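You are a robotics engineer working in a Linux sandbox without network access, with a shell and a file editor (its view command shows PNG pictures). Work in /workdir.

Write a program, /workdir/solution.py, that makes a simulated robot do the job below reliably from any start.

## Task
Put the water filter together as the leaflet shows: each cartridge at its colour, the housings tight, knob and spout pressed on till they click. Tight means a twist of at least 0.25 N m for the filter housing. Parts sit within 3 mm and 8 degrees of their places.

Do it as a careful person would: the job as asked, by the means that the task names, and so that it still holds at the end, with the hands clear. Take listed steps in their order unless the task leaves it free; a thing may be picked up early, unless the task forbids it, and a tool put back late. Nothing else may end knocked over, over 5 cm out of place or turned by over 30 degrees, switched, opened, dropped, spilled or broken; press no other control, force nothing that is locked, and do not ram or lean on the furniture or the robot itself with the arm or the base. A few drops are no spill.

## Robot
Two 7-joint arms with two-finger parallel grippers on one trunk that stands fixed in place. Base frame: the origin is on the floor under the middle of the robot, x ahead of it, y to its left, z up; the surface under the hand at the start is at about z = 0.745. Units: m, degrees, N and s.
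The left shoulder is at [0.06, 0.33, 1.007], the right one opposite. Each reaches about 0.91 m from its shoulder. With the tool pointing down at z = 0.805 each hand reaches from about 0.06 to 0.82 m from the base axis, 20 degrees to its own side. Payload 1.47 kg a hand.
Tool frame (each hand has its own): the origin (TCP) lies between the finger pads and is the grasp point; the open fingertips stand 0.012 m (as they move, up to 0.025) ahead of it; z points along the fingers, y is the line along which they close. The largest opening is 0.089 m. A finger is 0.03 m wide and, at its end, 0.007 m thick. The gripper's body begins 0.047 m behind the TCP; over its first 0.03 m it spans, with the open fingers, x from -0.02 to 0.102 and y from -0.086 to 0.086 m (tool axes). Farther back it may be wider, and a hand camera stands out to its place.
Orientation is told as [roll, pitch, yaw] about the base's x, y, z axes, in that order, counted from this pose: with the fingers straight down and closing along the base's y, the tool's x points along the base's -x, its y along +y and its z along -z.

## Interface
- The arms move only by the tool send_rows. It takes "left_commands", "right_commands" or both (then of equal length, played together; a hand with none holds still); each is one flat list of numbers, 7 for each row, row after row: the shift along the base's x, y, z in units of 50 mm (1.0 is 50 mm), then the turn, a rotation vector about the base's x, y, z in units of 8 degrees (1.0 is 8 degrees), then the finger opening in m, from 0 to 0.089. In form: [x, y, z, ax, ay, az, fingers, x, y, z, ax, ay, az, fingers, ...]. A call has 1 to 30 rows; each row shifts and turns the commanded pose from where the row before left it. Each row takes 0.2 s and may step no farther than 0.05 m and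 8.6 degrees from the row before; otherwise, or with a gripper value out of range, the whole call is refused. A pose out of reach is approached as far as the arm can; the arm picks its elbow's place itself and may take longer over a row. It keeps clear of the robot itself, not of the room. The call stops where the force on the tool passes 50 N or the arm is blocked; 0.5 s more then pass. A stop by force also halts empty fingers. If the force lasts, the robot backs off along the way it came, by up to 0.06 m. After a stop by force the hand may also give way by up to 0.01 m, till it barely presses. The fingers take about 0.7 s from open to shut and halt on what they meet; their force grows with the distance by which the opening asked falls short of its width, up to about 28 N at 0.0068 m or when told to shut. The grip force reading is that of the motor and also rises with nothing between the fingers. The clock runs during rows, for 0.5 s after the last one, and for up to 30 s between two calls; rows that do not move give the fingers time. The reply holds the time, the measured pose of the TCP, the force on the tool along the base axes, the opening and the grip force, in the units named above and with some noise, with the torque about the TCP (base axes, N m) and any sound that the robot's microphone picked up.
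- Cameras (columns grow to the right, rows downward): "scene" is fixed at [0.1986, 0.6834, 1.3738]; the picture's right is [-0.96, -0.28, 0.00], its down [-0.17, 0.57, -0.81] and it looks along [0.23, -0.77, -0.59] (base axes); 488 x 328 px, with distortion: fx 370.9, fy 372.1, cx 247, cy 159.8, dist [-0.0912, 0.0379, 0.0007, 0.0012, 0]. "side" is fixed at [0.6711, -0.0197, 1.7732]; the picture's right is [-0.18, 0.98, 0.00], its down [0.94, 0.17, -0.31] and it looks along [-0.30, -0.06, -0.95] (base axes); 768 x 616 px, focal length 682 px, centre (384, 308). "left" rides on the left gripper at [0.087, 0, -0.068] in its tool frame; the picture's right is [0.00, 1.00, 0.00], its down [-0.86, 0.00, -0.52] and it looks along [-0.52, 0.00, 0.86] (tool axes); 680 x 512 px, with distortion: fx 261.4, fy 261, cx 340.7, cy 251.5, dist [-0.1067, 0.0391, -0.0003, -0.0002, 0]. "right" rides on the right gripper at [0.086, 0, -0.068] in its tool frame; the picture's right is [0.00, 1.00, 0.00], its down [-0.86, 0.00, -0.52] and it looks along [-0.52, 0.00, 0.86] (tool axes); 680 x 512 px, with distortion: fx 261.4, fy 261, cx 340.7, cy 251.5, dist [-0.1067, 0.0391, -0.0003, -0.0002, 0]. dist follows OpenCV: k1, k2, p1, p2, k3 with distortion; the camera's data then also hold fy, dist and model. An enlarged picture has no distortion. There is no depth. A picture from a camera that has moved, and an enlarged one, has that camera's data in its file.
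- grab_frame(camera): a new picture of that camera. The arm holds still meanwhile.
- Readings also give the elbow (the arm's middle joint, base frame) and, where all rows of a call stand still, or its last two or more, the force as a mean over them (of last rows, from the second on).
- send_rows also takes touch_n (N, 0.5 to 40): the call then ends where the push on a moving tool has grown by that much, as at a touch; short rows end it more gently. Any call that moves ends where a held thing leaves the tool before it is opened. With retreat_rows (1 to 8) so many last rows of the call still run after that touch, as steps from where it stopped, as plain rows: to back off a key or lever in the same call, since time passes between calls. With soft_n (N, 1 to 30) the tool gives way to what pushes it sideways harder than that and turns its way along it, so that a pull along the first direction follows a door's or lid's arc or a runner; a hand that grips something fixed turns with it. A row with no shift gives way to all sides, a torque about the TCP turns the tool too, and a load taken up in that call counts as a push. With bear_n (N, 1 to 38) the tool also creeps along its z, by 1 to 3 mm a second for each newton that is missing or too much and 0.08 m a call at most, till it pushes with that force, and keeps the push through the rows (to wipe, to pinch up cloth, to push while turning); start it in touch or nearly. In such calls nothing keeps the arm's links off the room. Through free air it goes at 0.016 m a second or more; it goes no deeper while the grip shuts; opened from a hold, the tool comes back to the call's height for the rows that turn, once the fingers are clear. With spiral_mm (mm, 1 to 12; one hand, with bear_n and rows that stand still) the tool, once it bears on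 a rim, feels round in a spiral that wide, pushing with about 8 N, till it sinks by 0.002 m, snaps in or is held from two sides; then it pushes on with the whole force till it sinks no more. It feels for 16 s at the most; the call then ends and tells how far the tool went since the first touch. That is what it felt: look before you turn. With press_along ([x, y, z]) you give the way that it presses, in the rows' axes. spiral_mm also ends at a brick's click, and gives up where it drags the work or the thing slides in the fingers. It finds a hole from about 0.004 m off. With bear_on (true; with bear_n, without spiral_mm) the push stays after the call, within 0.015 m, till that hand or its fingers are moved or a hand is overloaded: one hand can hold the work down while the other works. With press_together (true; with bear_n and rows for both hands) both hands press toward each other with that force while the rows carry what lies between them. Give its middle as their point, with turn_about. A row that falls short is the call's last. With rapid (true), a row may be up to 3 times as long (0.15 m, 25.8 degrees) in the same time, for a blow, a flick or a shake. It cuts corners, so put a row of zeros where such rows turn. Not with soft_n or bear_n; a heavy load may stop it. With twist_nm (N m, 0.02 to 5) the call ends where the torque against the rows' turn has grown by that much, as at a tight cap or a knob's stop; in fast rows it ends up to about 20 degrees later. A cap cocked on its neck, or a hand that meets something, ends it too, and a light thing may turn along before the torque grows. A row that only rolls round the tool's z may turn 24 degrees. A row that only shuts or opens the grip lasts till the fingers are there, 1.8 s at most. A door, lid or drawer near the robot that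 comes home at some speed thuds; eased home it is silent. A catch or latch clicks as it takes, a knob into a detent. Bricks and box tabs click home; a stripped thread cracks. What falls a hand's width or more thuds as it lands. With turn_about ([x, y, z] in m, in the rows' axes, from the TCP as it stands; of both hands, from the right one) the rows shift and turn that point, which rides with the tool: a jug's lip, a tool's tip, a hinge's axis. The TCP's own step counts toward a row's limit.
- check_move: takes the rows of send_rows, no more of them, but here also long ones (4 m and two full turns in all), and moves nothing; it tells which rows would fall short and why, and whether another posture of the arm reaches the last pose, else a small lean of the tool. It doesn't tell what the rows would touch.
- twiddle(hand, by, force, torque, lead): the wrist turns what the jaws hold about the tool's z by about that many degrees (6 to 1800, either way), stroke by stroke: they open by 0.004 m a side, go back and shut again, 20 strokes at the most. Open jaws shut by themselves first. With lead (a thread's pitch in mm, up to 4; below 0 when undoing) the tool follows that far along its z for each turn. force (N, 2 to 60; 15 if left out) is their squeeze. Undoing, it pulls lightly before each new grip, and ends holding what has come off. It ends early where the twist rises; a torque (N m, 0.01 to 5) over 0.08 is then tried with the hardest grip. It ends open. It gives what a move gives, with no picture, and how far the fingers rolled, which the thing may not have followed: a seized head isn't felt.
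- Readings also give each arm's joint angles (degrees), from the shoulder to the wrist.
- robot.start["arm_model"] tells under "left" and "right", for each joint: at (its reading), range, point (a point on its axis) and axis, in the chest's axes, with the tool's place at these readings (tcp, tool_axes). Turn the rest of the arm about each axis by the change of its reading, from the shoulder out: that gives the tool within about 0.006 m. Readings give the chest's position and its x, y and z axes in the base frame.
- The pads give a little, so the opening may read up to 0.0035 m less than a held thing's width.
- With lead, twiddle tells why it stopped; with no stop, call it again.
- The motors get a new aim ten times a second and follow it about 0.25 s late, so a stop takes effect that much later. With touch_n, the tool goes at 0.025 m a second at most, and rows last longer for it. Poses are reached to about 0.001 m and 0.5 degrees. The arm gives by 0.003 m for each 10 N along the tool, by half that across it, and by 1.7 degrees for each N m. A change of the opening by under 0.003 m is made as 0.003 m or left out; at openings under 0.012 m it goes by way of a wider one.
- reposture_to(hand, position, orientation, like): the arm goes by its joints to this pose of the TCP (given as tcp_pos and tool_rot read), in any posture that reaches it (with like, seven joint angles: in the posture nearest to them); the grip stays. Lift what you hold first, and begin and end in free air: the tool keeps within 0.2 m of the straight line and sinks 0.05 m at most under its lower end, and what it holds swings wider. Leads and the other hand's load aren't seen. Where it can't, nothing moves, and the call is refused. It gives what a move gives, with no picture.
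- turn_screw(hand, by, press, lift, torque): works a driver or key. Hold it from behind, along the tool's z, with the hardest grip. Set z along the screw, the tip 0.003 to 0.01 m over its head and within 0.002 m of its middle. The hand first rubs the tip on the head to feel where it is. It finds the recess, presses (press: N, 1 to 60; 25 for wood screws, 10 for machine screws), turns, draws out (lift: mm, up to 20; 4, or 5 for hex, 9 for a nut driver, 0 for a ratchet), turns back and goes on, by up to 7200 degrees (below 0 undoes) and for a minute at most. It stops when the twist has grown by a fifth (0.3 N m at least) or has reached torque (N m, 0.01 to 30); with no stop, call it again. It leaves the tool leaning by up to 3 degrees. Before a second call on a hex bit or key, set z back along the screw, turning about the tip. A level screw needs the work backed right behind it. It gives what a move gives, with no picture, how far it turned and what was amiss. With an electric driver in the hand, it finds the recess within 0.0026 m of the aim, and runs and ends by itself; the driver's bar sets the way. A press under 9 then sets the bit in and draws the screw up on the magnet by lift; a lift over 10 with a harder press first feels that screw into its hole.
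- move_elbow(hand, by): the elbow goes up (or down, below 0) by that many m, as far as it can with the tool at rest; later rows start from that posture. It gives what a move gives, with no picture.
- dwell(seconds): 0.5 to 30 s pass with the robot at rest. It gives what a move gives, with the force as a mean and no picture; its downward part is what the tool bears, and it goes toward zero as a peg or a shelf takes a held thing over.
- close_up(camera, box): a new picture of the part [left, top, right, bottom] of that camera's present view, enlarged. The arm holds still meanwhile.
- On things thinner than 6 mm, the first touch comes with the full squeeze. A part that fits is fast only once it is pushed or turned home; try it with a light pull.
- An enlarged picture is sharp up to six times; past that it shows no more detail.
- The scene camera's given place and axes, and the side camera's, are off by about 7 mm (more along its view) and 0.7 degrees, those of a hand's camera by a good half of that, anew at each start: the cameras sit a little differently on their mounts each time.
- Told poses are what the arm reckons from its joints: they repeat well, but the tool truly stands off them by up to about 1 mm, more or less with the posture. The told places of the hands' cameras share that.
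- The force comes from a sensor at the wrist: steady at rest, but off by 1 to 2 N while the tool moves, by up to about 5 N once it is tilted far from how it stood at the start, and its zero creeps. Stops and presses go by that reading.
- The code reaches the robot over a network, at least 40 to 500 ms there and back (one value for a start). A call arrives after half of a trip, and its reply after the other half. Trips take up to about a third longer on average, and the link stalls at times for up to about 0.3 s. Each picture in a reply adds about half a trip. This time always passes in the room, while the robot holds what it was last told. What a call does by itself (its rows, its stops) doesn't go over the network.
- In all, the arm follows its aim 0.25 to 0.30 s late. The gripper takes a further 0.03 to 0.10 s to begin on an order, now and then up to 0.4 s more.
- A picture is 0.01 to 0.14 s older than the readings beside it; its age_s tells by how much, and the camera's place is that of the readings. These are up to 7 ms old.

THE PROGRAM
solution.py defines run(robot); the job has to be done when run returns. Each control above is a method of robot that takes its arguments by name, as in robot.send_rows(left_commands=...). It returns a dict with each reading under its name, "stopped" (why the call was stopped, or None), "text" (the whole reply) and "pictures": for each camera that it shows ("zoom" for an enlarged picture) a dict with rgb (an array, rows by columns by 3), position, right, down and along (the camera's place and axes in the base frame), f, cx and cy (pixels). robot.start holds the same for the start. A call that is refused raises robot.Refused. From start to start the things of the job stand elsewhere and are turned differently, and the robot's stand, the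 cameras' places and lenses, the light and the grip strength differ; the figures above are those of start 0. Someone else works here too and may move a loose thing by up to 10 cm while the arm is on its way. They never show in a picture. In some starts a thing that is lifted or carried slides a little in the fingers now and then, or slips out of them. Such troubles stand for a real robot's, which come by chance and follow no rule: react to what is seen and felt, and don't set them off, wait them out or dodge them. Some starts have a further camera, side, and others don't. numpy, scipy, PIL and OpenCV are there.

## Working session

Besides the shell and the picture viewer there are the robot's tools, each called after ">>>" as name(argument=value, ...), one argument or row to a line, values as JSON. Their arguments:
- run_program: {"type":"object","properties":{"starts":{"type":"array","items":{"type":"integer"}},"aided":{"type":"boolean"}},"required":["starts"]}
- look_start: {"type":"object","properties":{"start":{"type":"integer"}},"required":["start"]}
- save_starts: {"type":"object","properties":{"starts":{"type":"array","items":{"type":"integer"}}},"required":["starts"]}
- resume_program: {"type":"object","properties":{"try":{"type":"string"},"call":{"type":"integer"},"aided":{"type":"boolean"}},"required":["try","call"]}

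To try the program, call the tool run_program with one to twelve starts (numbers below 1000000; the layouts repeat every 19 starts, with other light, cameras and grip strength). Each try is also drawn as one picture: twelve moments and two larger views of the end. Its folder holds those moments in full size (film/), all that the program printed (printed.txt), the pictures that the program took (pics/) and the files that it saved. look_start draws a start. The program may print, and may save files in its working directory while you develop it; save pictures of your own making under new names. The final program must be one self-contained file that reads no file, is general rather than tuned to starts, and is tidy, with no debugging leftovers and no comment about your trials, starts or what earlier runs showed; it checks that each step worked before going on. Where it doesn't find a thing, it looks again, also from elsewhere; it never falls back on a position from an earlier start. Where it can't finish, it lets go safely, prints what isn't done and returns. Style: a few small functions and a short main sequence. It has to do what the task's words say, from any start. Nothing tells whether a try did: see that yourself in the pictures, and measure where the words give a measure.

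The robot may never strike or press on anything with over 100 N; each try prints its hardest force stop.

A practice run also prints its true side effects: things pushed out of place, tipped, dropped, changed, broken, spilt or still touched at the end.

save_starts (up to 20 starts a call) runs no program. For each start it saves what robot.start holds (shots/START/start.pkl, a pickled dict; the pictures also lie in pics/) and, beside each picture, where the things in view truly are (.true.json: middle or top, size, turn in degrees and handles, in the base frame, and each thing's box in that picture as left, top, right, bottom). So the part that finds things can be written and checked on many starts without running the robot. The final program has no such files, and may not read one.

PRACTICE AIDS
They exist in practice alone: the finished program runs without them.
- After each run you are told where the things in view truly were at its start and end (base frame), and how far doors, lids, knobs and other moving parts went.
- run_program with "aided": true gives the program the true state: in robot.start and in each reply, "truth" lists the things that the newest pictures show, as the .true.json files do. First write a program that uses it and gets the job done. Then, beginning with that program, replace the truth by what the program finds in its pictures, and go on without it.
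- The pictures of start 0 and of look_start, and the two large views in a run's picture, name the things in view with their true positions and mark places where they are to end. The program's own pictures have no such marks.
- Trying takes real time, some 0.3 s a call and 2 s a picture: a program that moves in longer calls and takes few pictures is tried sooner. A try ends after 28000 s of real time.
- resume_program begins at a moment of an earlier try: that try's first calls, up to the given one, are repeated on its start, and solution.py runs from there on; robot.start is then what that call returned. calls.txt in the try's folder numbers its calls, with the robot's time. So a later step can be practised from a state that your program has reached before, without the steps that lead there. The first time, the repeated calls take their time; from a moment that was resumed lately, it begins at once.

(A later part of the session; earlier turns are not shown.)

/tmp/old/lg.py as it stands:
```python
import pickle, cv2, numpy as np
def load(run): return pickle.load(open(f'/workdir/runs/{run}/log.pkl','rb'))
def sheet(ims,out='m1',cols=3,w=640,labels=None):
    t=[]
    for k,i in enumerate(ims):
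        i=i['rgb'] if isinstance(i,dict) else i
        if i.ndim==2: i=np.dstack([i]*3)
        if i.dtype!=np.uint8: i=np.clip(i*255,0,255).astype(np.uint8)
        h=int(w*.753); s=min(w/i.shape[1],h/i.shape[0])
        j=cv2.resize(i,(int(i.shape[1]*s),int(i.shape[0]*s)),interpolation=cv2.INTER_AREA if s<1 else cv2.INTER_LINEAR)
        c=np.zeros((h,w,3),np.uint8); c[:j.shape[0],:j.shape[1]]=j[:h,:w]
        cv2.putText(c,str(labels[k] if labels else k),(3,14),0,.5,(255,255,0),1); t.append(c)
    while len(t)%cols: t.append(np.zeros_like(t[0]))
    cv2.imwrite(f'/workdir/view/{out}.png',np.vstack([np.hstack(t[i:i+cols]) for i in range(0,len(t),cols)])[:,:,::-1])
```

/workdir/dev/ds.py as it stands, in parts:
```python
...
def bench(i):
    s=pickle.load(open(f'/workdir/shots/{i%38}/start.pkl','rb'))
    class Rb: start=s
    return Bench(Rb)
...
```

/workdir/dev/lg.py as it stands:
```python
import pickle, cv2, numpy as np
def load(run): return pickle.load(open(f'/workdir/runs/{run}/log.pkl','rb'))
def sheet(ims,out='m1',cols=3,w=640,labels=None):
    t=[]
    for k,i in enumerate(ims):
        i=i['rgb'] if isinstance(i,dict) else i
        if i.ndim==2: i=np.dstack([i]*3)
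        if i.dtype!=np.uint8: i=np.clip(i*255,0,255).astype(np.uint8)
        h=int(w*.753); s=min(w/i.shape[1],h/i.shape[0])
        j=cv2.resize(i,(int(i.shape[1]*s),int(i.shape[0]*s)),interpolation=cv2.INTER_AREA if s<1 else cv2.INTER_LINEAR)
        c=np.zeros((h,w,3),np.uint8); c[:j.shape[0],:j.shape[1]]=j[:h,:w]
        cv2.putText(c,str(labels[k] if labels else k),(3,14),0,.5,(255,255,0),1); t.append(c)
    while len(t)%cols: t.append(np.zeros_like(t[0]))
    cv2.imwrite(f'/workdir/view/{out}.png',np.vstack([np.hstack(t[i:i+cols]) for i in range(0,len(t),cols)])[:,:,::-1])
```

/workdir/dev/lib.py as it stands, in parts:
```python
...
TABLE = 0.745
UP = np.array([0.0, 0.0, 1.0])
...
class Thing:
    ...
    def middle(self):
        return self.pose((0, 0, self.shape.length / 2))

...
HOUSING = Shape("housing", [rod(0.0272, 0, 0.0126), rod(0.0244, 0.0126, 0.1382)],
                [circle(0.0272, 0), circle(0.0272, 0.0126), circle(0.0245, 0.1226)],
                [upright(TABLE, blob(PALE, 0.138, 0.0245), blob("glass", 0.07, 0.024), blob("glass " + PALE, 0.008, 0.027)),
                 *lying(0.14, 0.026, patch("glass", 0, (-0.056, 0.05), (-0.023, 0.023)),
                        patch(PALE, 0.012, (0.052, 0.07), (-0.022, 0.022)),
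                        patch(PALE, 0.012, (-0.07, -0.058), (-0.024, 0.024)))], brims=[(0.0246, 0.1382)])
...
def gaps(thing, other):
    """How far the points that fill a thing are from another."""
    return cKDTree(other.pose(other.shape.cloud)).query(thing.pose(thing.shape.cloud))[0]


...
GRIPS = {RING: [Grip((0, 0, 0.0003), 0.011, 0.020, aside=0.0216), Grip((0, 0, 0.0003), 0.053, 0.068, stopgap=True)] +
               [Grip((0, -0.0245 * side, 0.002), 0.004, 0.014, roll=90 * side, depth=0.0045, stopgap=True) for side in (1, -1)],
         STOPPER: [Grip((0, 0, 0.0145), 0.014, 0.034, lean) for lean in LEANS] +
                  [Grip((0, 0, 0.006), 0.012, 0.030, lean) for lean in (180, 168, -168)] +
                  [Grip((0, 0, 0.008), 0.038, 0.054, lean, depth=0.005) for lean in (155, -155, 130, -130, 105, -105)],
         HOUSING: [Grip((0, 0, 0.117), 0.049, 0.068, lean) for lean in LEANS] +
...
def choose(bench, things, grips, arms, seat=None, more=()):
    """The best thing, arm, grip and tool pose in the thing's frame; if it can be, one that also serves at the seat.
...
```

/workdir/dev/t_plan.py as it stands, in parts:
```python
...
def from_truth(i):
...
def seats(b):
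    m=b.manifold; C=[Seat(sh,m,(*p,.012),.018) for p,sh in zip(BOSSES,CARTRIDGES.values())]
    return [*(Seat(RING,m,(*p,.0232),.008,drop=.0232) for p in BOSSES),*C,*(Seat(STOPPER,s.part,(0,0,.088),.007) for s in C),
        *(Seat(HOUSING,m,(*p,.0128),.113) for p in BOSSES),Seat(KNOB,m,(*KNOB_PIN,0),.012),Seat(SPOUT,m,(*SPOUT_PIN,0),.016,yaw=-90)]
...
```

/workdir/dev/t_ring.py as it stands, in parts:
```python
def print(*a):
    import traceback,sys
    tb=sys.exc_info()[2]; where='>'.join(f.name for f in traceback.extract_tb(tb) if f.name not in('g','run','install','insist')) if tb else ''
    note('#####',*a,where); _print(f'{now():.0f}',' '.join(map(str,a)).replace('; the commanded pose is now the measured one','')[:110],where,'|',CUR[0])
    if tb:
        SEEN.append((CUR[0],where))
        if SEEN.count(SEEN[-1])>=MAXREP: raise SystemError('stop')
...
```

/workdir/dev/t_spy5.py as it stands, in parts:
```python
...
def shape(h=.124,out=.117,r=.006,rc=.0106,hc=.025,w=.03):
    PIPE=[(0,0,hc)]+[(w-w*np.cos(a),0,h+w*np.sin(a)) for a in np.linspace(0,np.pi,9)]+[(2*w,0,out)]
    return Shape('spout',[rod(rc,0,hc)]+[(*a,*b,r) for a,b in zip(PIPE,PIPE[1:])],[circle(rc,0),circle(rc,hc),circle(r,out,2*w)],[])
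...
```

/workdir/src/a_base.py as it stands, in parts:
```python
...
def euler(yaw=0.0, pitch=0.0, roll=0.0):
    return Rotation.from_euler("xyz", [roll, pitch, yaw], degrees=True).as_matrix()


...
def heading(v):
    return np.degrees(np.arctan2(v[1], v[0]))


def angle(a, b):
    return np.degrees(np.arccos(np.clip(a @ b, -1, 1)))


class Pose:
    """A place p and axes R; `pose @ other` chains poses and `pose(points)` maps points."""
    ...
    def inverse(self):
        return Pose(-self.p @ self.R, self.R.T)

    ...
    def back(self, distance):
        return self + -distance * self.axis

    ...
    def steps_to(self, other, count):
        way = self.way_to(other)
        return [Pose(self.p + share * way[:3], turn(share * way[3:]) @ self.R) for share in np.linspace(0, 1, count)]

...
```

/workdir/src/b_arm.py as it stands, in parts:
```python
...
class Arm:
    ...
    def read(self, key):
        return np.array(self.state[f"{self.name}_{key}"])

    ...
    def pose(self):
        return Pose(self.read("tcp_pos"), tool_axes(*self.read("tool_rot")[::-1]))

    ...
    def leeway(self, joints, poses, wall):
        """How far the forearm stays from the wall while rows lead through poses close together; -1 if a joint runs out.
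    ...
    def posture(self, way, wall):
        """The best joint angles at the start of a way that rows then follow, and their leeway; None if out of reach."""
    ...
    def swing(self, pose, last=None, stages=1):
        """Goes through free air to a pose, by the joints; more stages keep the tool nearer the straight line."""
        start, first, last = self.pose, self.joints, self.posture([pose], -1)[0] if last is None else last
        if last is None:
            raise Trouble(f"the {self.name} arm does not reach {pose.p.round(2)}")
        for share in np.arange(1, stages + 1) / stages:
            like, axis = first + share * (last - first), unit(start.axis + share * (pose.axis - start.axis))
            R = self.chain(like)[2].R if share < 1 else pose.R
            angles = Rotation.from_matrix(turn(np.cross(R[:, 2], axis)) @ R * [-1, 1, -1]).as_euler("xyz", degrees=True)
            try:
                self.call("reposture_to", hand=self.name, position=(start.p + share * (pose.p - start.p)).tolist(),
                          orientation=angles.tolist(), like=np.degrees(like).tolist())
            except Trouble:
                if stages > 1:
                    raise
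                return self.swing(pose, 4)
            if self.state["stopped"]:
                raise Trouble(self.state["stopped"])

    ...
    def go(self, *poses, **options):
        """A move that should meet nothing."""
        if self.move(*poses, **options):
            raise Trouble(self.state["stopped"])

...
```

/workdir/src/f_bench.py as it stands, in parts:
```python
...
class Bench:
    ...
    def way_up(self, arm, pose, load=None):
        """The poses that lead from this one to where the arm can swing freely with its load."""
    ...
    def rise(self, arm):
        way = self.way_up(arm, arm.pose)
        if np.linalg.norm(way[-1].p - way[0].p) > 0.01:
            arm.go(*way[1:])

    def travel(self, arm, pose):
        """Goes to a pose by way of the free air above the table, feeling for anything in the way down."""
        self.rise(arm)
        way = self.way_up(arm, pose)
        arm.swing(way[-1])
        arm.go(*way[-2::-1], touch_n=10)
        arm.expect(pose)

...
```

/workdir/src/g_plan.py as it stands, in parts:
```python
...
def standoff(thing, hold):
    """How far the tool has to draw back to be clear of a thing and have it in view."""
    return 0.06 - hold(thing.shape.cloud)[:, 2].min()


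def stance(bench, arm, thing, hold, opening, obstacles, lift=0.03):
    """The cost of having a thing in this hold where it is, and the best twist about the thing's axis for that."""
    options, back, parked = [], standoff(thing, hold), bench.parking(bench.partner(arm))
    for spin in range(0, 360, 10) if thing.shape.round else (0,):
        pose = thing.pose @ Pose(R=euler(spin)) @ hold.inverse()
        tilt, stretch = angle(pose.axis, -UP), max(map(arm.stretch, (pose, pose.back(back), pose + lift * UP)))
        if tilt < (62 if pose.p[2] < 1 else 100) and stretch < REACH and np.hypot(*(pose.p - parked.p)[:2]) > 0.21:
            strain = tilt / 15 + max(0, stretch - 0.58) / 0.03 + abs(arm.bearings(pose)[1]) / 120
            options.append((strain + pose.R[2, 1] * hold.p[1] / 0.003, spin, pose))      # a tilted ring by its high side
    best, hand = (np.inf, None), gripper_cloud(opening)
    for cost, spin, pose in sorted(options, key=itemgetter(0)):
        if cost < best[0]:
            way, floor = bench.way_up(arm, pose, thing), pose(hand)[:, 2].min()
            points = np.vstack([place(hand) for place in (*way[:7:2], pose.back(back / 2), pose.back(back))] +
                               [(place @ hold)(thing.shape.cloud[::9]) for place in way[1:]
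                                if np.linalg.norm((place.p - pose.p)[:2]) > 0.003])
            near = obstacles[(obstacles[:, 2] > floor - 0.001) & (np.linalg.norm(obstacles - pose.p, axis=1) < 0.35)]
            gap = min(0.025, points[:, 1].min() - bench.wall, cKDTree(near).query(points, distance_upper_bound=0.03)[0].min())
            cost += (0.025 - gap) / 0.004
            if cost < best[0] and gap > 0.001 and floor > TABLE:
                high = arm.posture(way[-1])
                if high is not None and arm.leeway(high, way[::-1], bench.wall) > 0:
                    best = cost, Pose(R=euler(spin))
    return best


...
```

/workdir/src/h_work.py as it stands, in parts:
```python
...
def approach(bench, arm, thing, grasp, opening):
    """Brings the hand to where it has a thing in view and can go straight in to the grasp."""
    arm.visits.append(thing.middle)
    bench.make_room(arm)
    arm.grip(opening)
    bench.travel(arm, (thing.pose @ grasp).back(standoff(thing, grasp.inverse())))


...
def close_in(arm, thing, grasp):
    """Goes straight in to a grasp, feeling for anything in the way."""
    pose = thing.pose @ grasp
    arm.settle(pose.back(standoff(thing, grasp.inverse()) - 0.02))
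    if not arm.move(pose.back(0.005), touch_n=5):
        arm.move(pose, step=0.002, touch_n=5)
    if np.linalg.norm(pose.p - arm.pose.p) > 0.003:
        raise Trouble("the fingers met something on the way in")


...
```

```bash
cd /workdir; diff -r dev/src_057 src; cat dev/hooks.py; cat dev/t_main.py; cat dev/t_low.py; cat dev/t_plan.py
```

```text
diff -r dev/src_057/a_base.py src/a_base.py
80a81,88
>     def way_to(self, other):
>         """The shift and the turn that lead to another pose, in the base's axes."""
>         return np.r_[other.p - self.p, Rotation.from_matrix(other.R @ self.R.T).as_rotvec()]
> 
>     def steps_to(self, other, count):
>         way = self.way_to(other)
>         return [Pose(self.p + share * way[:3], turn(share * way[3:]) @ self.R) for share in np.linspace(0, 1, count)]
> 
diff -r dev/src_057/b_arm.py src/b_arm.py
24c24
<         self.swivel = np.radians(0 if name == "left" else 35)      # keeps the right elbow off the wall
---
>         self.swivels = np.radians([0] if name == "left" else [35, 50, 65])      # the right elbow turns away from the wall
32a33,36
>     @property
>     def joints(self):
>         return np.radians(self.read("joint angles"))
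> 
61,62c65,82
<     def solve(self, pose, joints):
<         """Joint angles for a tool pose with the elbow at its swivel, starting from `joints`; or None."""
---
>     def allows(self, joints):
>         low, high = np.radians(self.model["range"].T + [[6], [-6]])
>         return np.all((low < joints) & (joints < high))
> 
>     def leeway(self, joints, poses, wall):
>         """How far the forearm stays from the wall while rows lead through poses close together; -1 if a joint runs out.
> 
>         Rows move the joints as little as they can, and so the elbow drifts.
>         """
>         least = np.inf
>         for pose in np.repeat(poses, 2):
>             points, axes, tool = self.chain(joints)
>             least = min(least, points[3, 1] - 0.1 * axes[3, 1] - 0.045 - wall if self.allows(joints) else -1)
>             joints = joints + np.linalg.pinv(np.c_[np.cross(axes, tool.p - points), axes].T) @ tool.way_to(pose)
>         return least
> 
>     def solve(self, pose, swivel, joints):
>         """Joint angles for a tool pose with the elbow turned to the left by `swivel`, starting from `joints`; or None."""
67,69c87,88
<             across = left * np.cos(self.swivel) - np.cross(line, left) * np.sin(self.swivel)
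<             error = np.r_[pose.p - tool.p, 0.3 * Rotation.from_matrix(pose.R @ tool.R.T).as_rotvec(),
<                           0.3 * across @ (points[0] - points[3])]
---
>             across = left * np.cos(swivel) - np.cross(line, left) * np.sin(swivel)
>             error = np.r_[tool.way_to(pose), across @ (points[0] - points[3])] * np.repeat((1, 0.3), (3, 4))
72,73c91
<                 low, high = np.radians(self.model["range"].T + [[6], [-6]])
<                 return joints if np.all((low < joints) & (joints < high)) else None
---
>                 return joints if self.allows(joints) else None
82,86c100,102
<     def posture(self, pose):
<         """The elbow-up joint angles for a tool pose, or None if it is out of reach."""
<         if self.stretch(pose) > REACH + 0.004:
<             return None
<         bearing, roll = self.bearings(pose)
---
>     def posture(self, way, wall):
>         """The best joint angles at the start of a way that rows then follow, and their leeway; None if out of reach."""
>         bearing, roll = self.bearings(way[0])
88c104,108
<         return self.solve(pose, np.radians(guess))
---
>         best = None, -np.inf
>         for swivel in self.swivels if self.stretch(way[0]) < REACH + 0.004 else ():
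>             if best[1] < 0.015 and (joints := self.solve(way[0], swivel, np.radians(guess))) is not None:
>                 best = max(best, (joints, self.leeway(joints, way, wall)), key=itemgetter(1))
>         return best
90c110
<     def swing(self, pose, stages=1):
---
>     def swing(self, pose, last=None, stages=1):
92c112
<         start, first, last = self.pose, np.radians(self.read("joint angles")), self.posture(pose)
---
>         start, first, last = self.pose, self.joints, self.posture([pose], -1)[0] if last is None else last
118c138
<             way = np.r_[end.p - start.p, Rotation.from_matrix(end.R @ start.R.T).as_rotvec()]
---
>             way = start.way_to(end)
diff -r dev/src_057/f_bench.py src/f_bench.py
76d75
<             self.rise(arm)
diff -r dev/src_057/g_plan.py src/g_plan.py
63,64c63,64
<                 low, high = arm.posture(pose), arm.posture(way[-1])
<                 if low is not None and high is not None and np.abs(low - high).max() < 1.5:
---
>                 high = arm.posture(way[-1])
>                 if high is not None and arm.leeway(high, way[::-1], bench.wall) > 0:
diff -r dev/src_057/h_work.py src/h_work.py
107c107
< def low_way(bench, arm, start, goal):
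---
> def low_way(bench, arm, goal):
109,111c109,110
<     turning = Rotation.from_matrix(goal.R @ start.R.T).as_rotvec()
<     way = [Pose((start.p + share * (goal.p - start.p)) * [1, 1, 0], turn(share * turning) @ start.R)
<            for share in np.linspace(0, 1, 25)]
---
>     start = arm.pose
>     level = [pose + -pose.p[2] * UP for pose in start.steps_to(goal, 25)]
113c112
<     swept = np.vstack([pose(load) for pose in way])
---
>     swept = np.vstack([pose(load) for pose in level])
115,118c114,117
<     postures = [arm.posture(pose + height * UP) for pose in way[::4]]
<     if height > 1 or swept[:, 1].min() < bench.wall + 0.02 or any(joints is None for joints in postures):
<         return None
<     return (way[0] + height * UP, way[-1] + height * UP) if np.abs(np.diff(postures, axis=0)).max() < 0.8 else None
---
>     level = [pose + height * UP for pose in level]
>     way = start.steps_to(level[0], 8) + level + level[-1].steps_to(goal, 8)
>     clear = swept[:, 1].min() > bench.wall + 0.02 and arm.leeway(arm.joints, way, bench.wall) > 0.04
>     return (level[0], level[-1]) if clear and height < 1 and max(map(arm.stretch, way)) < REACH + 0.004 else None
123c122
<     if way := low_way(bench, arm, arm.pose, goal):
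---
>     if way := low_way(bench, arm, goal):
# ---- development hooks
import pickle, time
TRACK=[]; LOG=[]; NOTES=[]; B=[None]; CALLS=[0]
def now(): return max(a.state['time_s'] for a in B[0].arms)
def note(*a): NOTES.append(f'{now():.0f} c{CALLS[0]} '+' '.join(str(x) for x in a))
_vinit=View.__init__
def vinit(self,arm,picture):
    _vinit(self,arm,picture); self.index=len(LOG); CALLS[0]+=1
    LOG.append(dict({k:v for k,v in picture.items() if k!='rgb'},jpg=cv2.imencode('.png',np.uint16(picture['rgb']*256) if np.median(picture['rgb'])<20 else np.uint8(picture['rgb']))[1],arm=arm.name,p=arm.pose.p,R=arm.pose.R,opening=self.opening,mount=(arm.mount.p,arm.mount.R),t=arm.state['time_s'],fits=[]))
View.__init__=vinit
def logged(f):
    def fit(self,views,*a,**k):
        import sys; who=sys._getframe(1).f_code.co_name
        p0=self.pose; t0=time.process_time(); s=f(self,views,*a,**k)
        if who not in('<listcomp>','likely','attempt','leaflet_clouds') and len(views)<3:
            for v in views: LOG[v.index]['fits'].append((self.shape.name,(p0.p,p0.R),(self.pose.p,self.pose.R),s))
            note('  fit',who,f'v{views[0].index}',self.shape.name[:9],f'{s:.2f}','d',((self.pose.p-p0.p)*1000).round(1),'r',Rotation.from_matrix(self.pose.R@p0.R.T).as_rotvec(degrees=True).round(1),'at',self.pose.p.round(4),f'tilt {angle(self.pose.axis,UP):.0f}')
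        return s
    return fit
Thing.fit=logged(Thing.fit); Thing.search=logged(Thing.search)
_call=Arm.call
def call(self,control,**k):
    CALLS[0]+=1; t=self.state['time_s']; s=_call(self,control,**k)
    import sys; TRACK.append(dict(c=CALLS[0],t=self.state['time_s'],arm=self.name,control=control,p=self.pose.p,R=self.pose.R,elbow=self.read('elbow'),j=self.read('joint angles'),F=self.read('wrist_force'),stop=s,wall=B[0].wall,who='>'.join(f.name for f in __import__('traceback').extract_stack()[:-1] if f.name not in('g','run','install','insist','<module>'))[-90:],k=k))
    if s and 'blocked' in s: _print('BLOCKED',self.state['text'][:900])
    opt={a:b for a,b in k.items() if a in('touch_n','bear_n','spiral_mm','by')}
    if 'leant' in self.state['text']: _print('LEANT',now(),control,[l for l in self.state['text'].split('\n') if 'leant' in l],self.read('joint angles'))
    if s or (opt and opt!={'touch_n':10}) or self.state.get('heard') or np.abs(self.read('wrist_force')).max()>6: note('  ',self.name[0],control,opt,self.pose.p.round(4),'F',self.read('wrist_force'),'o',self.read('opening'),str(s or '')[:110],self.state.get('heard') or '')
    return s
Arm.call=call
def trace(name):
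    f=globals()[name]
    def g(*a,**k):
        t0=time.process_time(); r=f(*a,**k); x=''
        if name=='choose': x=f'{r[0].shape.name} {r[0].middle.round(3)} {r[1].name} tilt {angle((r[0].pose@r[3]).axis,-UP):.0f} roll {r[1].bearings(r[0].pose@r[3])[1]:.0f} cpu {time.process_time()-t0:.1f}'
        if name=='seize': x=f'{a[0].read("opening")} {a[0].hold.p.round(4)}'
        if name=='touch_top': x=f'{r*1000:.1f}'
        if name=='lower': x=f'{((a[0].pose.p-a[1].p)*1000).round(1)}'
        if name=='low_way': x=f'{r[0].p.round(3)} {r[1].p.round(3)} turn {np.degrees(Rotation.from_matrix(r[0].R@r[1].R.T).magnitude()):.0f} elbow {a[1].read("elbow")}' if r else 'none'
        if name=='carry': x=f'{((a[1].pose.p-a[2].p)*1000).round(1)} elbow {a[1].read("elbow")} F {a[1].read("wrist_force")} j {a[1].read("joint angles")}'
        note(name,x); return r
    globals()[name]=g
for n in('low_way','carry','catch_thread','choose','seize','lower','hand_over','put','screw','press','touch_top'): trace(n)
def dump(**more):
    b=B[0]; more.update(mounts={a.name:(a.mount.p,a.mount.R) for a in b.arms},manifold=b.manifold and (b.manifold.pose.p,b.manifold.pose.R))
    pickle.dump(TRACK,open('track.pkl','wb')); pickle.dump(LOG,open('log.pkl','wb')); pickle.dump(more,open('more.pkl','wb')); open('notes.txt','w').write('\n'.join(NOTES)+'\n')
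_run=run; _Bench=Bench.__init__
def binit(self,robot): _Bench(self,robot); B[0]=self
Bench.__init__=binit
_print=print; SEEN=[]
def print(*a):
    import traceback,sys
    tb=sys.exc_info()[2]; where='>'.join(f.name for f in traceback.extract_tb(tb) if f.name not in('g','run','install','insist')) if tb else ''
    note('#####',*a,where); _print(f'{now():.0f}',' '.join(map(str,a)).replace('; the commanded pose is now the measured one','')[:110],where,'|',CUR[0])
    if tb:
        SEEN.append((CUR[0],where))
        if SEEN.count(SEEN[-1])>=MAXREP: raise SystemError('stop')
CUR=['']; MAXREP=5
_install=install
def install(bench,attempt,seat):
    CUR[0]=f'{seat.shape.name[:4]}{seat.offset.p[1]:+.2f}' if seat.shape is not STOPPER else 'stop-'+seat.base.shape.name[:3]; note('=====',CUR[0]); _install(bench,attempt,seat)
_ts=Bench.take_stock
def ts(self,V,*a):
    _ts(self,V,*a); note('stock',f'v{V[0].index}',[(t.shape.name[:3],*t.middle.round(3).tolist(),int(angle(t.pose.axis,UP))) for t in self.loose])
Bench.take_stock=ts
def run(robot):
    try: _run(robot)
    except SystemError: pass
    finally: dump()
import sys,time,t_plan
from ds import *
for i in map(int,sys.argv[1:]):
    b=t_plan.from_truth(i); b.find_edges(startviews(i)); o=f'{i}:'; t0=time.time()
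    for s in t_plan.seats(b):
        C=[t for t in b.loose if t.shape is s.shape]
        if not C: b.fitted.append(s.part); continue
        try: t,a,g,G=choose(b,C,GRIPS[s.shape],b.arms,s)
        except Trouble: o+=' BLOCKED'; b.fitted.append(s.part); continue
        o+=f' {s.shape.name[:2]}{a.name[0].upper()}{GRIPS[s.shape].index(g)}/{heading((t.pose@G).R[:,0]):.0f}'
        if g.fitting:
            b.loose.remove(t); a.held,a.hold,a.style=t,G.inverse(),g
            tw=s.stance(b,a,g,a.hold)[1]; goal=s.pose@tw@G+s.hover*UP; P=t.pose@G
            if hasattr(a,'leeway'):
                from t_elb4f import follow
                way=b.way_up(a,P,t); j=follow(a,a.posture(way[-1]),way[::-1])[-1]; keep=a.state
                a.state={**keep,a.name+'_tcp_pos':P.p,a.name+'_tool_rot':Rotation.from_matrix(P.R*[-1,1,-1]).as_euler('xyz',degrees=True),a.name+'_joint angles':np.degrees(j)}
                w=low_way(b,a,goal); a.state=keep
            else: w=low_way(b,a,P,goal)
            a.held=None; o+=f':{w[0].p[2]*100:.0f}' if w else ':--'
        else: o+=t_plan.plan(b,[t],s).split('>')[-1].join('()')
        s.part.pose=s.pose+-s.drop*UP; b.fitted.append(s.part)
        if s.shape in PUSHES or s.shape is HOUSING:
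            try: choose(b,[s.part],PUSHES.get(s.shape,GRIPS[HOUSING][:1]),b.arms)
            except Trouble: o+=' PUSHFAIL'
    print(o,flush=True); print(f'{i} {time.time()-t0:.0f}s',file=sys.stderr)
from ds import *
import sys,time,t_det
from t_det import SH
def from_truth(i):
    b=bench(i); T=truth(i); U={}
    for t in T: U[(t['name'],round(t['centre'][0]/.03+.37),round(t['centre'][1]/.03+.37))]=t
    T=list(U.values()); m=json.load(open('man.json'))[str(i)]
    b.manifold=Thing(MANIFOLD,Pose((*m,.775))); b.wall=min(b.manifold.pose.p[1]-.52,-.415)
    cl=[b.manifold.pose(grid((-0.05,0.05),(-0.195,0.125),(-0.028,0),step=0.005))]
    for t in T:
        c=np.array(t['centre'])
        if t['name'] in SH:
            sh=SH[t['name']][0]
            if sh is SPOUT: R=euler(t['yaw'],2); p=np.r_[c[:2]-.0285*R[:2,0],.755]
            elif t['tilt']>45: R=euler(t['yaw'],90); p=c-.07*R[:,2]
            else: R=np.eye(3); p=np.r_[c[:2],t['foot_top_z'][0]]
            th=Thing(sh,Pose(p,R))
            if not any(o.shape is sh and np.linalg.norm(o.middle-th.middle)<.02 for o in b.loose): b.loose.append(th)
    b.clutter=np.vstack(cl); return b
def seats(b):
    m=b.manifold; C=[Seat(sh,m,(*p,.012),.018) for p,sh in zip(BOSSES,CARTRIDGES.values())]
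    return [*(Seat(RING,m,(*p,.0232),.008,drop=.0232) for p in BOSSES),*C,*(Seat(STOPPER,s.part,(0,0,.088),.007) for s in C),
        *(Seat(HOUSING,m,(*p,.0128),.113) for p in BOSSES),Seat(KNOB,m,(*KNOB_PIN,0),.012),Seat(SPOUT,m,(*SPOUT_PIN,0),.016,yaw=-90)]
def plan(b,C,s):
    t,a,g,G=choose(b,C,GRIPS[s.shape],b.arms,s); c=stance(b,a,t,g.hold,g.opening,b.obstacles(t))[0]
    o=f' {t.shape.name[:3]}{a.name[0].upper()}{angle((t.pose@G).axis,-UP):.0f}:{c:.0f}'; b.loose.remove(t)
    if not g.fitting:
        a.held,a.hold,a.style=t,G.inverse(),g; k=b.arms[a is b.arms[0]]; t.pose=meeting(b,a,k); offer=t.pose@G; a.held=None
        j=a.posture(offer); o+=f'>g{GRIPS[s.shape].index(g)}'+('' if j is not None else 'NOPOSE')
        try: _,a,g,G=choose(b,[t],[x for x in GRIPS[s.shape] if x.fitting],[k],s,[offer(gripper_cloud(w)) for w in(g.width,g.opening)])
        except Trouble: return o+'TAKEFAIL'
        j2=a.posture((t.pose@G).back(.18)); o+=f't{GRIPS[s.shape].index(g)}'+('' if j2 is not None else 'NOPOSE')
        if VERB: print(o,np.degrees(j).round() if j is not None else j,np.degrees(j2).round() if j2 is not None else j2)
    return o+f'/{s.stance(b,a,g,g.hold)[0]:.0f}'
VERB=False
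if __name__=='__main__':
  for i in map(int,sys.argv[1:]):
    b=from_truth(i); o=f'{i}:'; t0=time.time()
    for s in seats(b):
        C=[t for t in b.loose if t.shape is s.shape]
        if not C: o+=' '+s.shape.name[:3]+'?'; b.fitted.append(s.part); continue
        try: o+=plan(b,C,s)
        except Trouble as e: o+=f' {s.shape.name[:3]}FAIL'
        s.part.pose=s.pose+-s.drop*UP; b.fitted.append(s.part)
        if s.shape in PUSHES or s.shape is HOUSING:
            try: choose(b,[s.part],PUSHES.get(s.shape,GRIPS[HOUSING][:1]),b.arms)
            except Trouble: o+=' PUSHFAIL'
    print(o,f'{time.time()-t0:.0f}s',flush=True)
```

```bash
cd /workdir; python - <<'E'
import re
def sub(f,a,b):
    s=open(f).read(); assert s.count(a)==1,(f,a,s.count(a)); open(f,'w').write(s.replace(a,b))
sub('src/b_arm.py','return self.swing(pose, 4)','return self.swing(pose, last, 4)')
sub('src/g_plan.py','''            if cost < best[0] and gap > 0.001 and floor > TABLE:
                high = arm.posture(way[-1])
                if high is not None and arm.leeway(high, way[::-1], bench.wall) > 0:
                    best = cost, Pose(R=euler(spin))
''','''            if cost < best[0] and gap > 0.001 and floor > TABLE and arm.posture(way[::-1], bench.wall)[1] > 0:
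                best = cost, Pose(R=euler(spin))
''')
sub('src/f_bench.py','''    def travel(self, arm, pose):
        """Goes to a pose by way of the free air above the table, feeling for anything in the way down."""
        self.rise(arm)
        way = self.way_up(arm, pose)
        arm.swing(way[-1])
        arm.go(*way[-2::-1], touch_n=10)
''','''    def travel(self, arm, pose, onward=None):
        """Goes to a pose by way of the free air above the table, feeling for anything in the way down.

        The arm arrives in a posture from which it can go straight on to the pose `onward`.
        """
        self.rise(arm)
        way = self.way_up(arm, pose)[::-1]
        arm.swing(way[0], arm.posture(way + pose.steps_to(onward or pose, 8), self.wall)[0])
        arm.go(*way[1:], touch_n=10)
''')
sub('src/h_work.py','''    bench.travel(arm, (thing.pose @ grasp).back(standoff(thing, grasp.inverse())))
''','''    pose = thing.pose @ grasp
    bench.travel(arm, pose.back(standoff(thing, grasp.inverse())), pose)
''')
sub('src/h_work.py','the fingers met something on the way in','the arm met something on the way in')
sub('dev/t_low.py','a.posture(way[-1])','a.posture(way[::-1],b.wall)[0]')
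sub('dev/t_plan.py','a.posture(offer)','a.posture([offer],-1)[0]')
sub('dev/t_plan.py','a.posture((t.pose@G).back(.18))','a.posture([(t.pose@G).back(.18)],-1)[0]')
E
sh mk.sh t_main; cat dev/t_elb4f.py; cat dev/t_elb4.py; cat /tmp/p_old.txt; nproc
```

```text
from ds import *
def follow(A,j,poses):
    out=[]
    for goal in poses:
        for _ in range(2):
            points,axes,tool=A.chain(j)
            J=np.c_[np.cross(axes,tool.p-points),axes].T
            j=j+np.linalg.pinv(J)@np.r_[goal.p-tool.p,Rotation.from_matrix(goal.R@tool.R.T).as_rotvec()]
        out.append(j)
    return out
import sys,t_plan
from ds import *
def follow(A,j,poses):
    out=[]
    for goal in poses:
        for _ in range(2):
            points,axes,tool=A.chain(j)
            J=np.c_[np.cross(axes,tool.p-points),axes].T
            j=j+np.linalg.pinv(J)@np.r_[goal.p-tool.p,Rotation.from_matrix(goal.R@tool.R.T).as_rotvec()]
        out.append(j)
    return out
def gap(b,A,j):
    p,a,t=A.chain(j); return (p[3]-0.1*a[3])[1]-b.wall, p[3]
def descend(b,a,pose,thing):
    way=b.way_up(a,pose,thing); J=follow(a,a.posture(way[-1]),way[::-1]); g=[gap(b,a,j) for j in J]; k=np.argmin([x[0] for x in g])
    return J[-1],g[k]
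for i in map(int,sys.argv[1:]):
    b=t_plan.from_truth(i); b.find_edges(startviews(i)); o=f'{i}: '
    def rep(tag,g):
        global o
        if g[0]<0.11: o+=f' {tag} {g[0]:.3f} ({g[1][0]:.2f},{g[1][1]:.2f})'
    for s in t_plan.seats(b):
        C=[t for t in b.loose if t.shape is s.shape]
        if not C: b.fitted.append(s.part); continue
        try: t,a,g,G=choose(b,C,GRIPS[s.shape],b.arms,s)
        except Trouble: o+=' BLOCKED'; b.fitted.append(s.part); continue
        b.loose.remove(t); n=s.shape.name[:3]
        if a.side<0:
            j,gp=descend(b,a,t.pose@G,t); rep(n+'-pick',gp)
            if g.fitting:
                a.held,a.hold,a.style=t,G.inverse(),g
                tw=s.stance(b,a,g,a.hold)[1]; goal=s.pose@tw@G+s.hover*UP; start=t.pose@G
                rep(n+'-put',descend(b,a,s.pose@tw@G,t)[1])
                if w:=low_way(b,a,start,goal):
                    rv=Rotation.from_matrix(w[1].R@w[0].R.T).as_rotvec(); S=np.linspace(0,1,12)
                    P=[start+x*(w[0].p-start.p) for x in S]+[Pose(w[0].p+x*(w[1].p-w[0].p),turn(x*rv)@w[0].R) for x in S]+[w[1]+x*((s.pose@tw@G).p-w[1].p) for x in S]
                    rep(n+'-low',min((gap(b,a,x) for x in follow(a,j,P)),key=lambda x:x[0]))
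                a.held=None
        s.part.pose=s.pose+-s.drop*UP; b.fitted.append(s.part)
    print(o,flush=True)
0: riR0/50:88 riR0/40:85 riR0/30:92 seL0/-20:94 caL0/-10:98 ceR0/60:98 stR0/30:94 stL0/-10:95 stL0/-20:94 hoR0/10:-- hoR0/-30:-- hoR6/-65(g6t0/0) knR1/10:85 spR1/-4:93
1: riL0/-50:88 riL0/-50:88 riR0/100:88 seL0/-10:94 caL0/-20:98 ceL0/-10:98 stL0/-0:94 stL0/-20:94 stL0/-10:94 hoR5/-6(g5t0/0) hoR6/51(g6t0/0) hoR5/76(g5t0/1) knR1/30:85 spR1/12:93
2: riL0/-20:88 riL0/-30:88 riR0/40:85 seL0/-10:94 caL0/-0:98 ceL0/50:98 stL0/-0:94 stL0/10:95 stL2/-20:94 hoR6/1(g6t0/0) hoR6/-3(g6t0/0) hoR10/109(g10t2/1) knR1/20:85 spR9/37:94
3: riL0/-10:88 riL0/-0:85 riR0/80:85 seL0/-40:94 caL0/-0:98 ceL0/-10:98 stL0/10:94 stL2/-20:94 stL0/-30:94 hoR6/-29(g6t0/0) hoR5/-86(g5t0/0) hoR6/72(g6t0/1) knL1/-40:85 spR5/9:93
4: riL0/-20:88 riR0/40:85 riR0/40:85 seL0/-10:94 caL2/-0:99 ceL0/-10:98 stL0/-0:94 stL0/-10:95 stL2/-20:94 hoR2/60:-- hoR5/79(g5t0/1) hoR5/87(g5t2/1) knR1/10:85 spR1/-28:93
5: riR0/60:88 riR0/50:88 riR0/80:92 seL0/-20:94 caL0/-20:98 ceR0/30:99 stR0/60:94 stR0/60:95 stL0/-10:95 hoR0/-0:-- hoR5/75(g5t0/0) hoR6/-105(g6t2/1) knR1/20:85 spR1/-6:93
6: riL0/-30:88 riR0/50:85 riR0/40:85 seL0/-20:94 caL0/-10:98 ceL0/-10:98 stL0/-10:94 stL0/-0:95 stR0/60:95 hoR2/10:-- hoR5/-25(g5t0/0) hoR6/-61(g6t0/1) knR1/30:90 spR1/-0:95
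7: riL0/-10:88 riL0/-10:88 riR0/40:92 seL0/-0:94 caL0/-0:98 ceL0/-10:99 stL0/-20:94 stL0/-0:95 stL0/-0:95 hoL0/-50:-- hoR5/36(g5t0/0) hoR5/-46(g5t0/1) knR1/30:85 spR5/-4:93
8: riR0/50:85 riR0/40:85 riR0/60:88 seL0/-10:94 caL0/-0:98 ceL0/-10:98 stL0/-0:94 stL0/-10:95 stL0/-20:94 hoR5/-0(g5t0/0) hoR5/78(g5t0/0) hoR6/91(g6t0/1) knR2/30:89 spR1/-11:--
9: riL0/-20:88 riL0/-30:85 riL0/-40:85 seL0/-0:94 caL0/-0:98 ceL0/-10:98 stL0/-10:94 stL0/-0:95 stL0/-10:94 hoR5/75(g5t0/0) hoR5/93(g5t0/0) hoR5/127(g5t0/0) knR1/30:85 spR1/-9:93
10: riL0/-40:88 riL0/-50:88 riR0/40:85 seL0/-30:94 caL0/-0:98 ceL0/-20:98 stL0/-30:94 stL0/-20:95 stR0/60:95 hoR6/34(g6t0/0) hoR6/40(g6t0/0) hoR5/-57(g5t0/1) knR1/20:85 spR1/-3:93
11: riR0/50:88 riR0/40:85 riR0/60:85 seL0/-10:94 caL0/-0:98 ceL0/-20:98 stL0/-10:94 stR0/20:-- stL2/-20:94 hoR2/-10:-- hoR5/-7(g5t2/1) hoR5/87(g5t4/2) knR1/30:85 spR1/-33:93
12: riR0/40:88 riR0/30:85 riR0/40:85 seL2/-20:94 caL0/-10:98 ceL0/-20:98 stL0/-0:94 stR0/50:94 stR0/50:95 hoR2/10:-- hoR5/-16(g5t2/1) hoR6/42(g6t4/2) knR1/10:85 spR5/22:95
13: riL0/-30:88 riR0/50:85 riR0/40:85 seL0/-10:94 caL0/-0:98 ceL0/-10:98 stL0/-10:94 stL0/-0:95 stL0/-0:95 hoR5/63(g5t0/0) hoR5/123(g5t0/0) hoR6/62(g6t0/0) knR1/30:85 spR1/-20:95
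14: riL0/-30:88 riR0/50:88 riR0/40:85 seL0/-10:94 caL0/10:98 ceL0/-10:98 stL0/10:94 stL0/10:94 stL0/-0:94 hoR6/0(g6t0/0) hoR7/85(g7t0/0) hoR6/-62(g6t0/0) knL1/-110:85 spR5/23:--
15: riL0/-60:88 riL0/-0:88 riL0/-30:85 seL0/-10:94 caL0/-0:98 ceL0/120:98 stL0/10:94 stL0/-0:94 stL0/-20:94 hoL4/-40:-- hoR5/78(g5t0/0) hoR5/65(g5t0/1) knR1/20:85 spR1/-11:93
16: riL0/-30:88 riR0/40:85 riR0/30:85 seL0/-20:94 caL0/-10:98 ceR2/40:99 stL0/-10:94 stR0/-20:94 stL2/-90:95 hoR5/90(g5t0/1) hoR5/51(g5t2/1) hoR5/97(g5t4/2) knR1/-20:89 spR5/25:93
17: riR0/60:88 riR0/80:85 riR0/110:88 seL0/-30:94 caL0/-10:98 ceR0/60:98 stL0/-20:94 stL0/-30:94 stR0/-60:94 hoR5/45(g5t0/0) hoR5/90(g5t0/0) hoR5/-74(g5t0/1) knR1/-0:85 spR1/-0:93
18: riL0/-20:88 riL0/-30:85 riR0/40:85 seL2/-10:94 caL0/30:98 ceL0/-10:98 stL0/10:94 stL0/-20:-- stL2/-0:-- hoR4/40:-- hoR5/-0(g5t0/0) hoR5/-79(g5t2/1) knR1/50:90 spR1/-13:93
2
```

```bash
cd /workdir/dev; (OMP_NUM_THREADS=1 python t_low.py $(seq 0 9) > /tmp/p_a.txt 2>/tmp/p_a.err &) ; OMP_NUM_THREADS=1 timeout 570 python t_low.py $(seq 10 18) > /tmp/p_b.txt 2>/tmp/p_b.err; sleep 5; cat /tmp/p_a.txt /tmp/p_b.txt > /tmp/p_new.txt; cat /tmp/p_a.err /tmp/p_b.err | tr '\n' ' '; python - <<'E'
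o={l.split(':')[0]:l.split()[1:] for l in open('/tmp/p_old.txt')}
for l in open('/tmp/p_new.txt'):
    k=l.split(':')[0]; n=l.split()[1:]
    print(k,[(a,b) for a,b in zip(o[k],n) if a!=b], len(o[k])-len(n))
E
```

```text
0 22s 1 26s 2 30s 3 43s 4 38s 5 26s 6 38s 7 25s 8 24s 10 39s 11 39s 12 16s 13 25s 14 36s 15 26s 16 33s 17 40s 18 22s 0 [] 0
1 [] 0
2 [] 0
3 [] 0
4 [] 0
5 [] 0
6 [] 0
7 [] 0
8 [('knR2/30:89', 'knR2/30:--')] 0
10 [] 0
11 [] 0
12 [] 0
13 [] 0
14 [] 0
15 [] 0
16 [] 0
17 [] 0
18 [] 0
```

```bash
cd /workdir/dev; ls ../ | head -50; ls -d ../tries/* 2>/dev/null | tail -12; cat ds.py; cat n.sh; tail -1 /tmp/p_a.txt
```

```text
dev
mk.sh
pics
runs
shots
solution.py
src
start0
view
from lib import *
from lg import *
import json,glob
class FA:
    def __init__(s,p,R,w,name): s.pose=Pose(p,R); s.w=w; s.mount=CAMERA; s.doubt=.008; s.name=name
    def read(s,k): return s.w
def truth(i):
    T={}
    for j in (i%19,i%19+19):
        for f in glob.glob(f'/workdir/shots/{j}/pics/*.true.json'):
            for t in json.load(open(f))['things']: T[(t['name'],round(t['centre'][0],2),round(t['centre'][1],2))]=t
    return list(T.values())
def startviews(i):
    s=pickle.load(open(f'/workdir/shots/{i}/start.pkl','rb'))
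    class Rb: start=s
    out=[]
    for n in('left','right'):
        v=View(Arm(Rb,n),s['pictures'][n]); v.rgb=s['pictures'][n]['rgb']; v.truth=json.load(open(f'/workdir/shots/{i}/pics/000_{n}.true.json'))['things']; out.append(v)
    return out
def survey(run):
    out=[];arms={}
    for P in load(run):
        a=arms.setdefault(P['arm'],FA(P['p'],P['R'],P['opening'],P['arm'])); a.pose=Pose(P['p'],P['R']); a.w=P['opening']
        v=View(a,P); v.rgb=P['rgb']; v.truth=P.get('truth'); out.append(v)
    return out
def oldlog(run):
    out=[];arms={}
    for P in load(run):
        n=P['cam']; r=P['r']; a=arms.setdefault(n,FA((0,0,0),np.eye(3),0,n)); a.doubt=.003
        a.pose=Pose(r[n+'_tcp_pos'],tool_axes(*r[n+'_tool_rot'][::-1])); a.w=r[n+'_opening']
        v=View(a,P); v.rgb=P['rgb']; v.tag=P['tag']; v.truth=r.get('truth'); out.append(v)
    return out
def draw(v,things,reach=.001,others=()):
    im=v.rgb.copy()
    if np.median(im)<70: im=np.clip(im*(90/np.median(im)),0,255).astype(np.uint8)
    for t in things:
        m=t.match(v,reach,others)
        if not m: continue
        _,p,px,n,f=m[0]
        u=v.project(t.pose(p)); m=np.abs(((u-px)*n).sum(1))
        for a,ok,mm in zip(u,f,m): cv2.circle(im,(int(a[0]*8),int(a[1]*8)),12,(255,255,0) if ok and mm<.0004 else (255,0,255),-1,cv2.LINE_AA,3)
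    return im
def views(run,final=True):
    out=[];arms={}
    try: more=pickle.load(open(f'/workdir/runs/{run}/more.pkl','rb'))
    except Exception: more={}
    for P in load(run):
        P['rgb']=cv2.imdecode(P['jpg'],1)
        a=arms.setdefault(P['arm'],FA(P['p'],P['R'],P['opening'],P['arm'])); a.pose=Pose(P['p'],P['R']); a.w=P['opening']; a.mount=Pose(*P['mount']); a.doubt=.003
        v=View(a,P); v.rgb=P['rgb']; v.log=P; out.append(v)
    for n,m in more.get('mounts',{}).items(): arms[n].mount=Pose(*m)
    return out,more
def bench(i):
    s=pickle.load(open(f'/workdir/shots/{i%38}/start.pkl','rb'))
    class Rb: start=s
    return Bench(Rb)
def topmap(b,extra=()):
    im=np.zeros((560,900,3),np.uint8); f=lambda p:(int((.7-p[1])/.0015),int((1.05-p[0])/.0015))
    for P,c in [(b.clutter,(1,1,1))]+[(t.pose(t.shape.cloud),(.3,1,.3)) for t in b.loose+b.fitted]+[(e,(1,.3,.3)) for e in extra]:
        for p in P[np.argsort(P[:,2])]: cv2.circle(im,f(p),2,tuple(float(x*min(255,60+(p[2]-TABLE)*1100)) for x in c),-1)
    cv2.line(im,f((0,b.wall)),f((1.1,b.wall)),(255,0,0)); return im
# n.sh RUN FROM TO  (time range)
awk -v a=$2 -v b=$3 '$1>=a && $1<=b' /workdir/runs/$1/notes.txt | grep -v "send_rows {'touch_n': 5}.*o 0.[0-9]*  *$" | sed -e 's/; the command.*//; s/stopped in row/row/; s/ (\(left\|right\) hand)//; s/the force on the tool changed by as much as was asked/TOUCH/; s/send_rows //; s/  */ /g' | cut -c1-${4:-170}
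9: riL0/-20:88 riL0/-30:85 riL0/-40:85 seL0/-0:94 caL0/-0:98 ceL0/-10:98 stL0/-10:94 stL0/-0:95 stL0/-10:94 hoR5/75(g5t0/0) hoR5/93(g5t0/0) hoR5/127(g5t0/0) knR1/30:85 spR1/-9:93
```

```bash
cd /workdir/dev; cat > t_wall.py <<'E'
import sys,t_plan,time
from ds import *
b=t_plan.from_truth(2); b.wall=-0.418
S=t_plan.seats(b)
for s in S[:11]:
    C=[t for t in b.loose if t.shape is s.shape]; b.loose.remove(C[0]); s.part.pose=s.pose+-s.drop*UP; b.fitted.append(s.part)
print([(t.shape.name,t.middle.round(3),round(heading(t.pose.axis))) for t in b.loose])
h=[t for t in b.loose if t.shape is HOUSING][0]
s=S[11]
for y in (-0.255,-0.29,-0.32):
  for x in (0.429,0.5,0.6):
    o=f'{x} {y}:'
    for yaw in (104,-76,60,-120,0,180,140,-40):
        R=euler(yaw,90); h.pose=Pose(np.r_[x,y,0.745+0.025]-.07*R[:,2],R)
        keep=b.loose; b.loose=[t for t in keep if t is h or gaps(t,h).min()>0.03]
        try:
            t,a,g,G=choose(b,[h],GRIPS[HOUSING],b.arms,s)
            pose=t.pose@G; so=pose.back(standoff(t,G.inverse())); way=b.way_up(a,so)[::-1]
            j,l=a.posture(way+so.steps_to(pose,8),b.wall)
            a.swivels,sw=a.swivels[:1],a.swivels; l0=a.posture(way+so.steps_to(pose,8),b.wall)[1]; a.swivels=sw
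            o+=f' {yaw}:{a.name[0]}{GRIPS[HOUSING].index(g)}/{angle(pose.axis,-UP):.0f}/{l*1000:.0f}({l0*1000:.0f})'
        except Trouble: o+=f' {yaw}:BLOCKED'
        b.loose=keep
    print(o,flush=True)
E
timeout 570 python t_wall.py
```

```text
[('housing', array([ 0.543, -0.247,  0.771]), -179), ('spout', array([0.737, 0.048, 0.832]), -52), ('knob', array([ 0.494, -0.112,  0.754]), 0)]
0.429 -0.255: 104:r5/0/143(14) -76:r5/0/27(27) 60:r5/0/143(1) -120:r6/0/34(34) 0:r5/0/143(6) 180:r6/0/32(32) 140:r6/0/23(23) -40:r5/0/144(15)
0.5 -0.255: 104:r5/0/84(84) -76:r5/0/88(88) 60:r5/0/85(85) -120:r6/0/88(88) 0:r5/0/87(87) 180:r6/0/87(87) 140:r6/0/86(86) -40:r5/0/88(88)
0.6 -0.255: 104:r5/0/72(72) -76:r5/0/77(77) 60:r5/0/74(74) -120:r6/0/75(75) 0:r5/0/76(76) 180:r6/0/72(72) 140:r6/0/72(72) -40:r5/0/77(77)
0.429 -0.29: 104:r5/0/122(-49) -76:r5/0/135(-23) 60:r5/0/117(-120) -120:r6/0/138(-15) 0:r5/0/121(-70) 180:r6/0/135(-14) 140:r6/0/128(-37) -40:r5/0/129(-75)
0.5 -0.29: 104:r5/0/74(74) -76:r5/0/80(80) 60:r5/0/70(70) -120:r6/0/79(79) 0:r5/0/70(70) 180:r6/0/77(77) 140:r6/0/76(76) -40:r5/0/76(76)
0.6 -0.29: 104:r5/0/64(64) -76:r5/0/68(68) 60:r5/0/65(65) -120:r6/0/67(67) 0:r5/0/68(68) 180:r6/0/64(64) 140:r6/0/63(63) -40:r5/0/69(69)
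0.429 -0.32: 104:r5/0/89(-99) -76:r6/0/102(-101) 60:r5/0/83(-79) -120:r6/0/108(-102) 0:r5/10/113(-22) 180:r6/10/127(4) 140:r6/10/38(38) -40:r5/0/95(-74)
0.5 -0.32: 104:r5/0/52(52) -76:r6/0/60(60) 60:r5/0/46(46) -120:r6/0/65(65) 0:r5/10/74(74) 180:r6/10/77(77) 140:r6/10/70(70) -40:r5/0/53(53)
0.6 -0.32: 104:r5/0/56(56) -76:r6/0/61(61) 60:r5/0/58(58) -120:r6/0/59(59) 0:r5/10/71(71) 180:r6/10/68(68) 140:r5/0/-1000(-1000) -40:r5/0/61(61)
```

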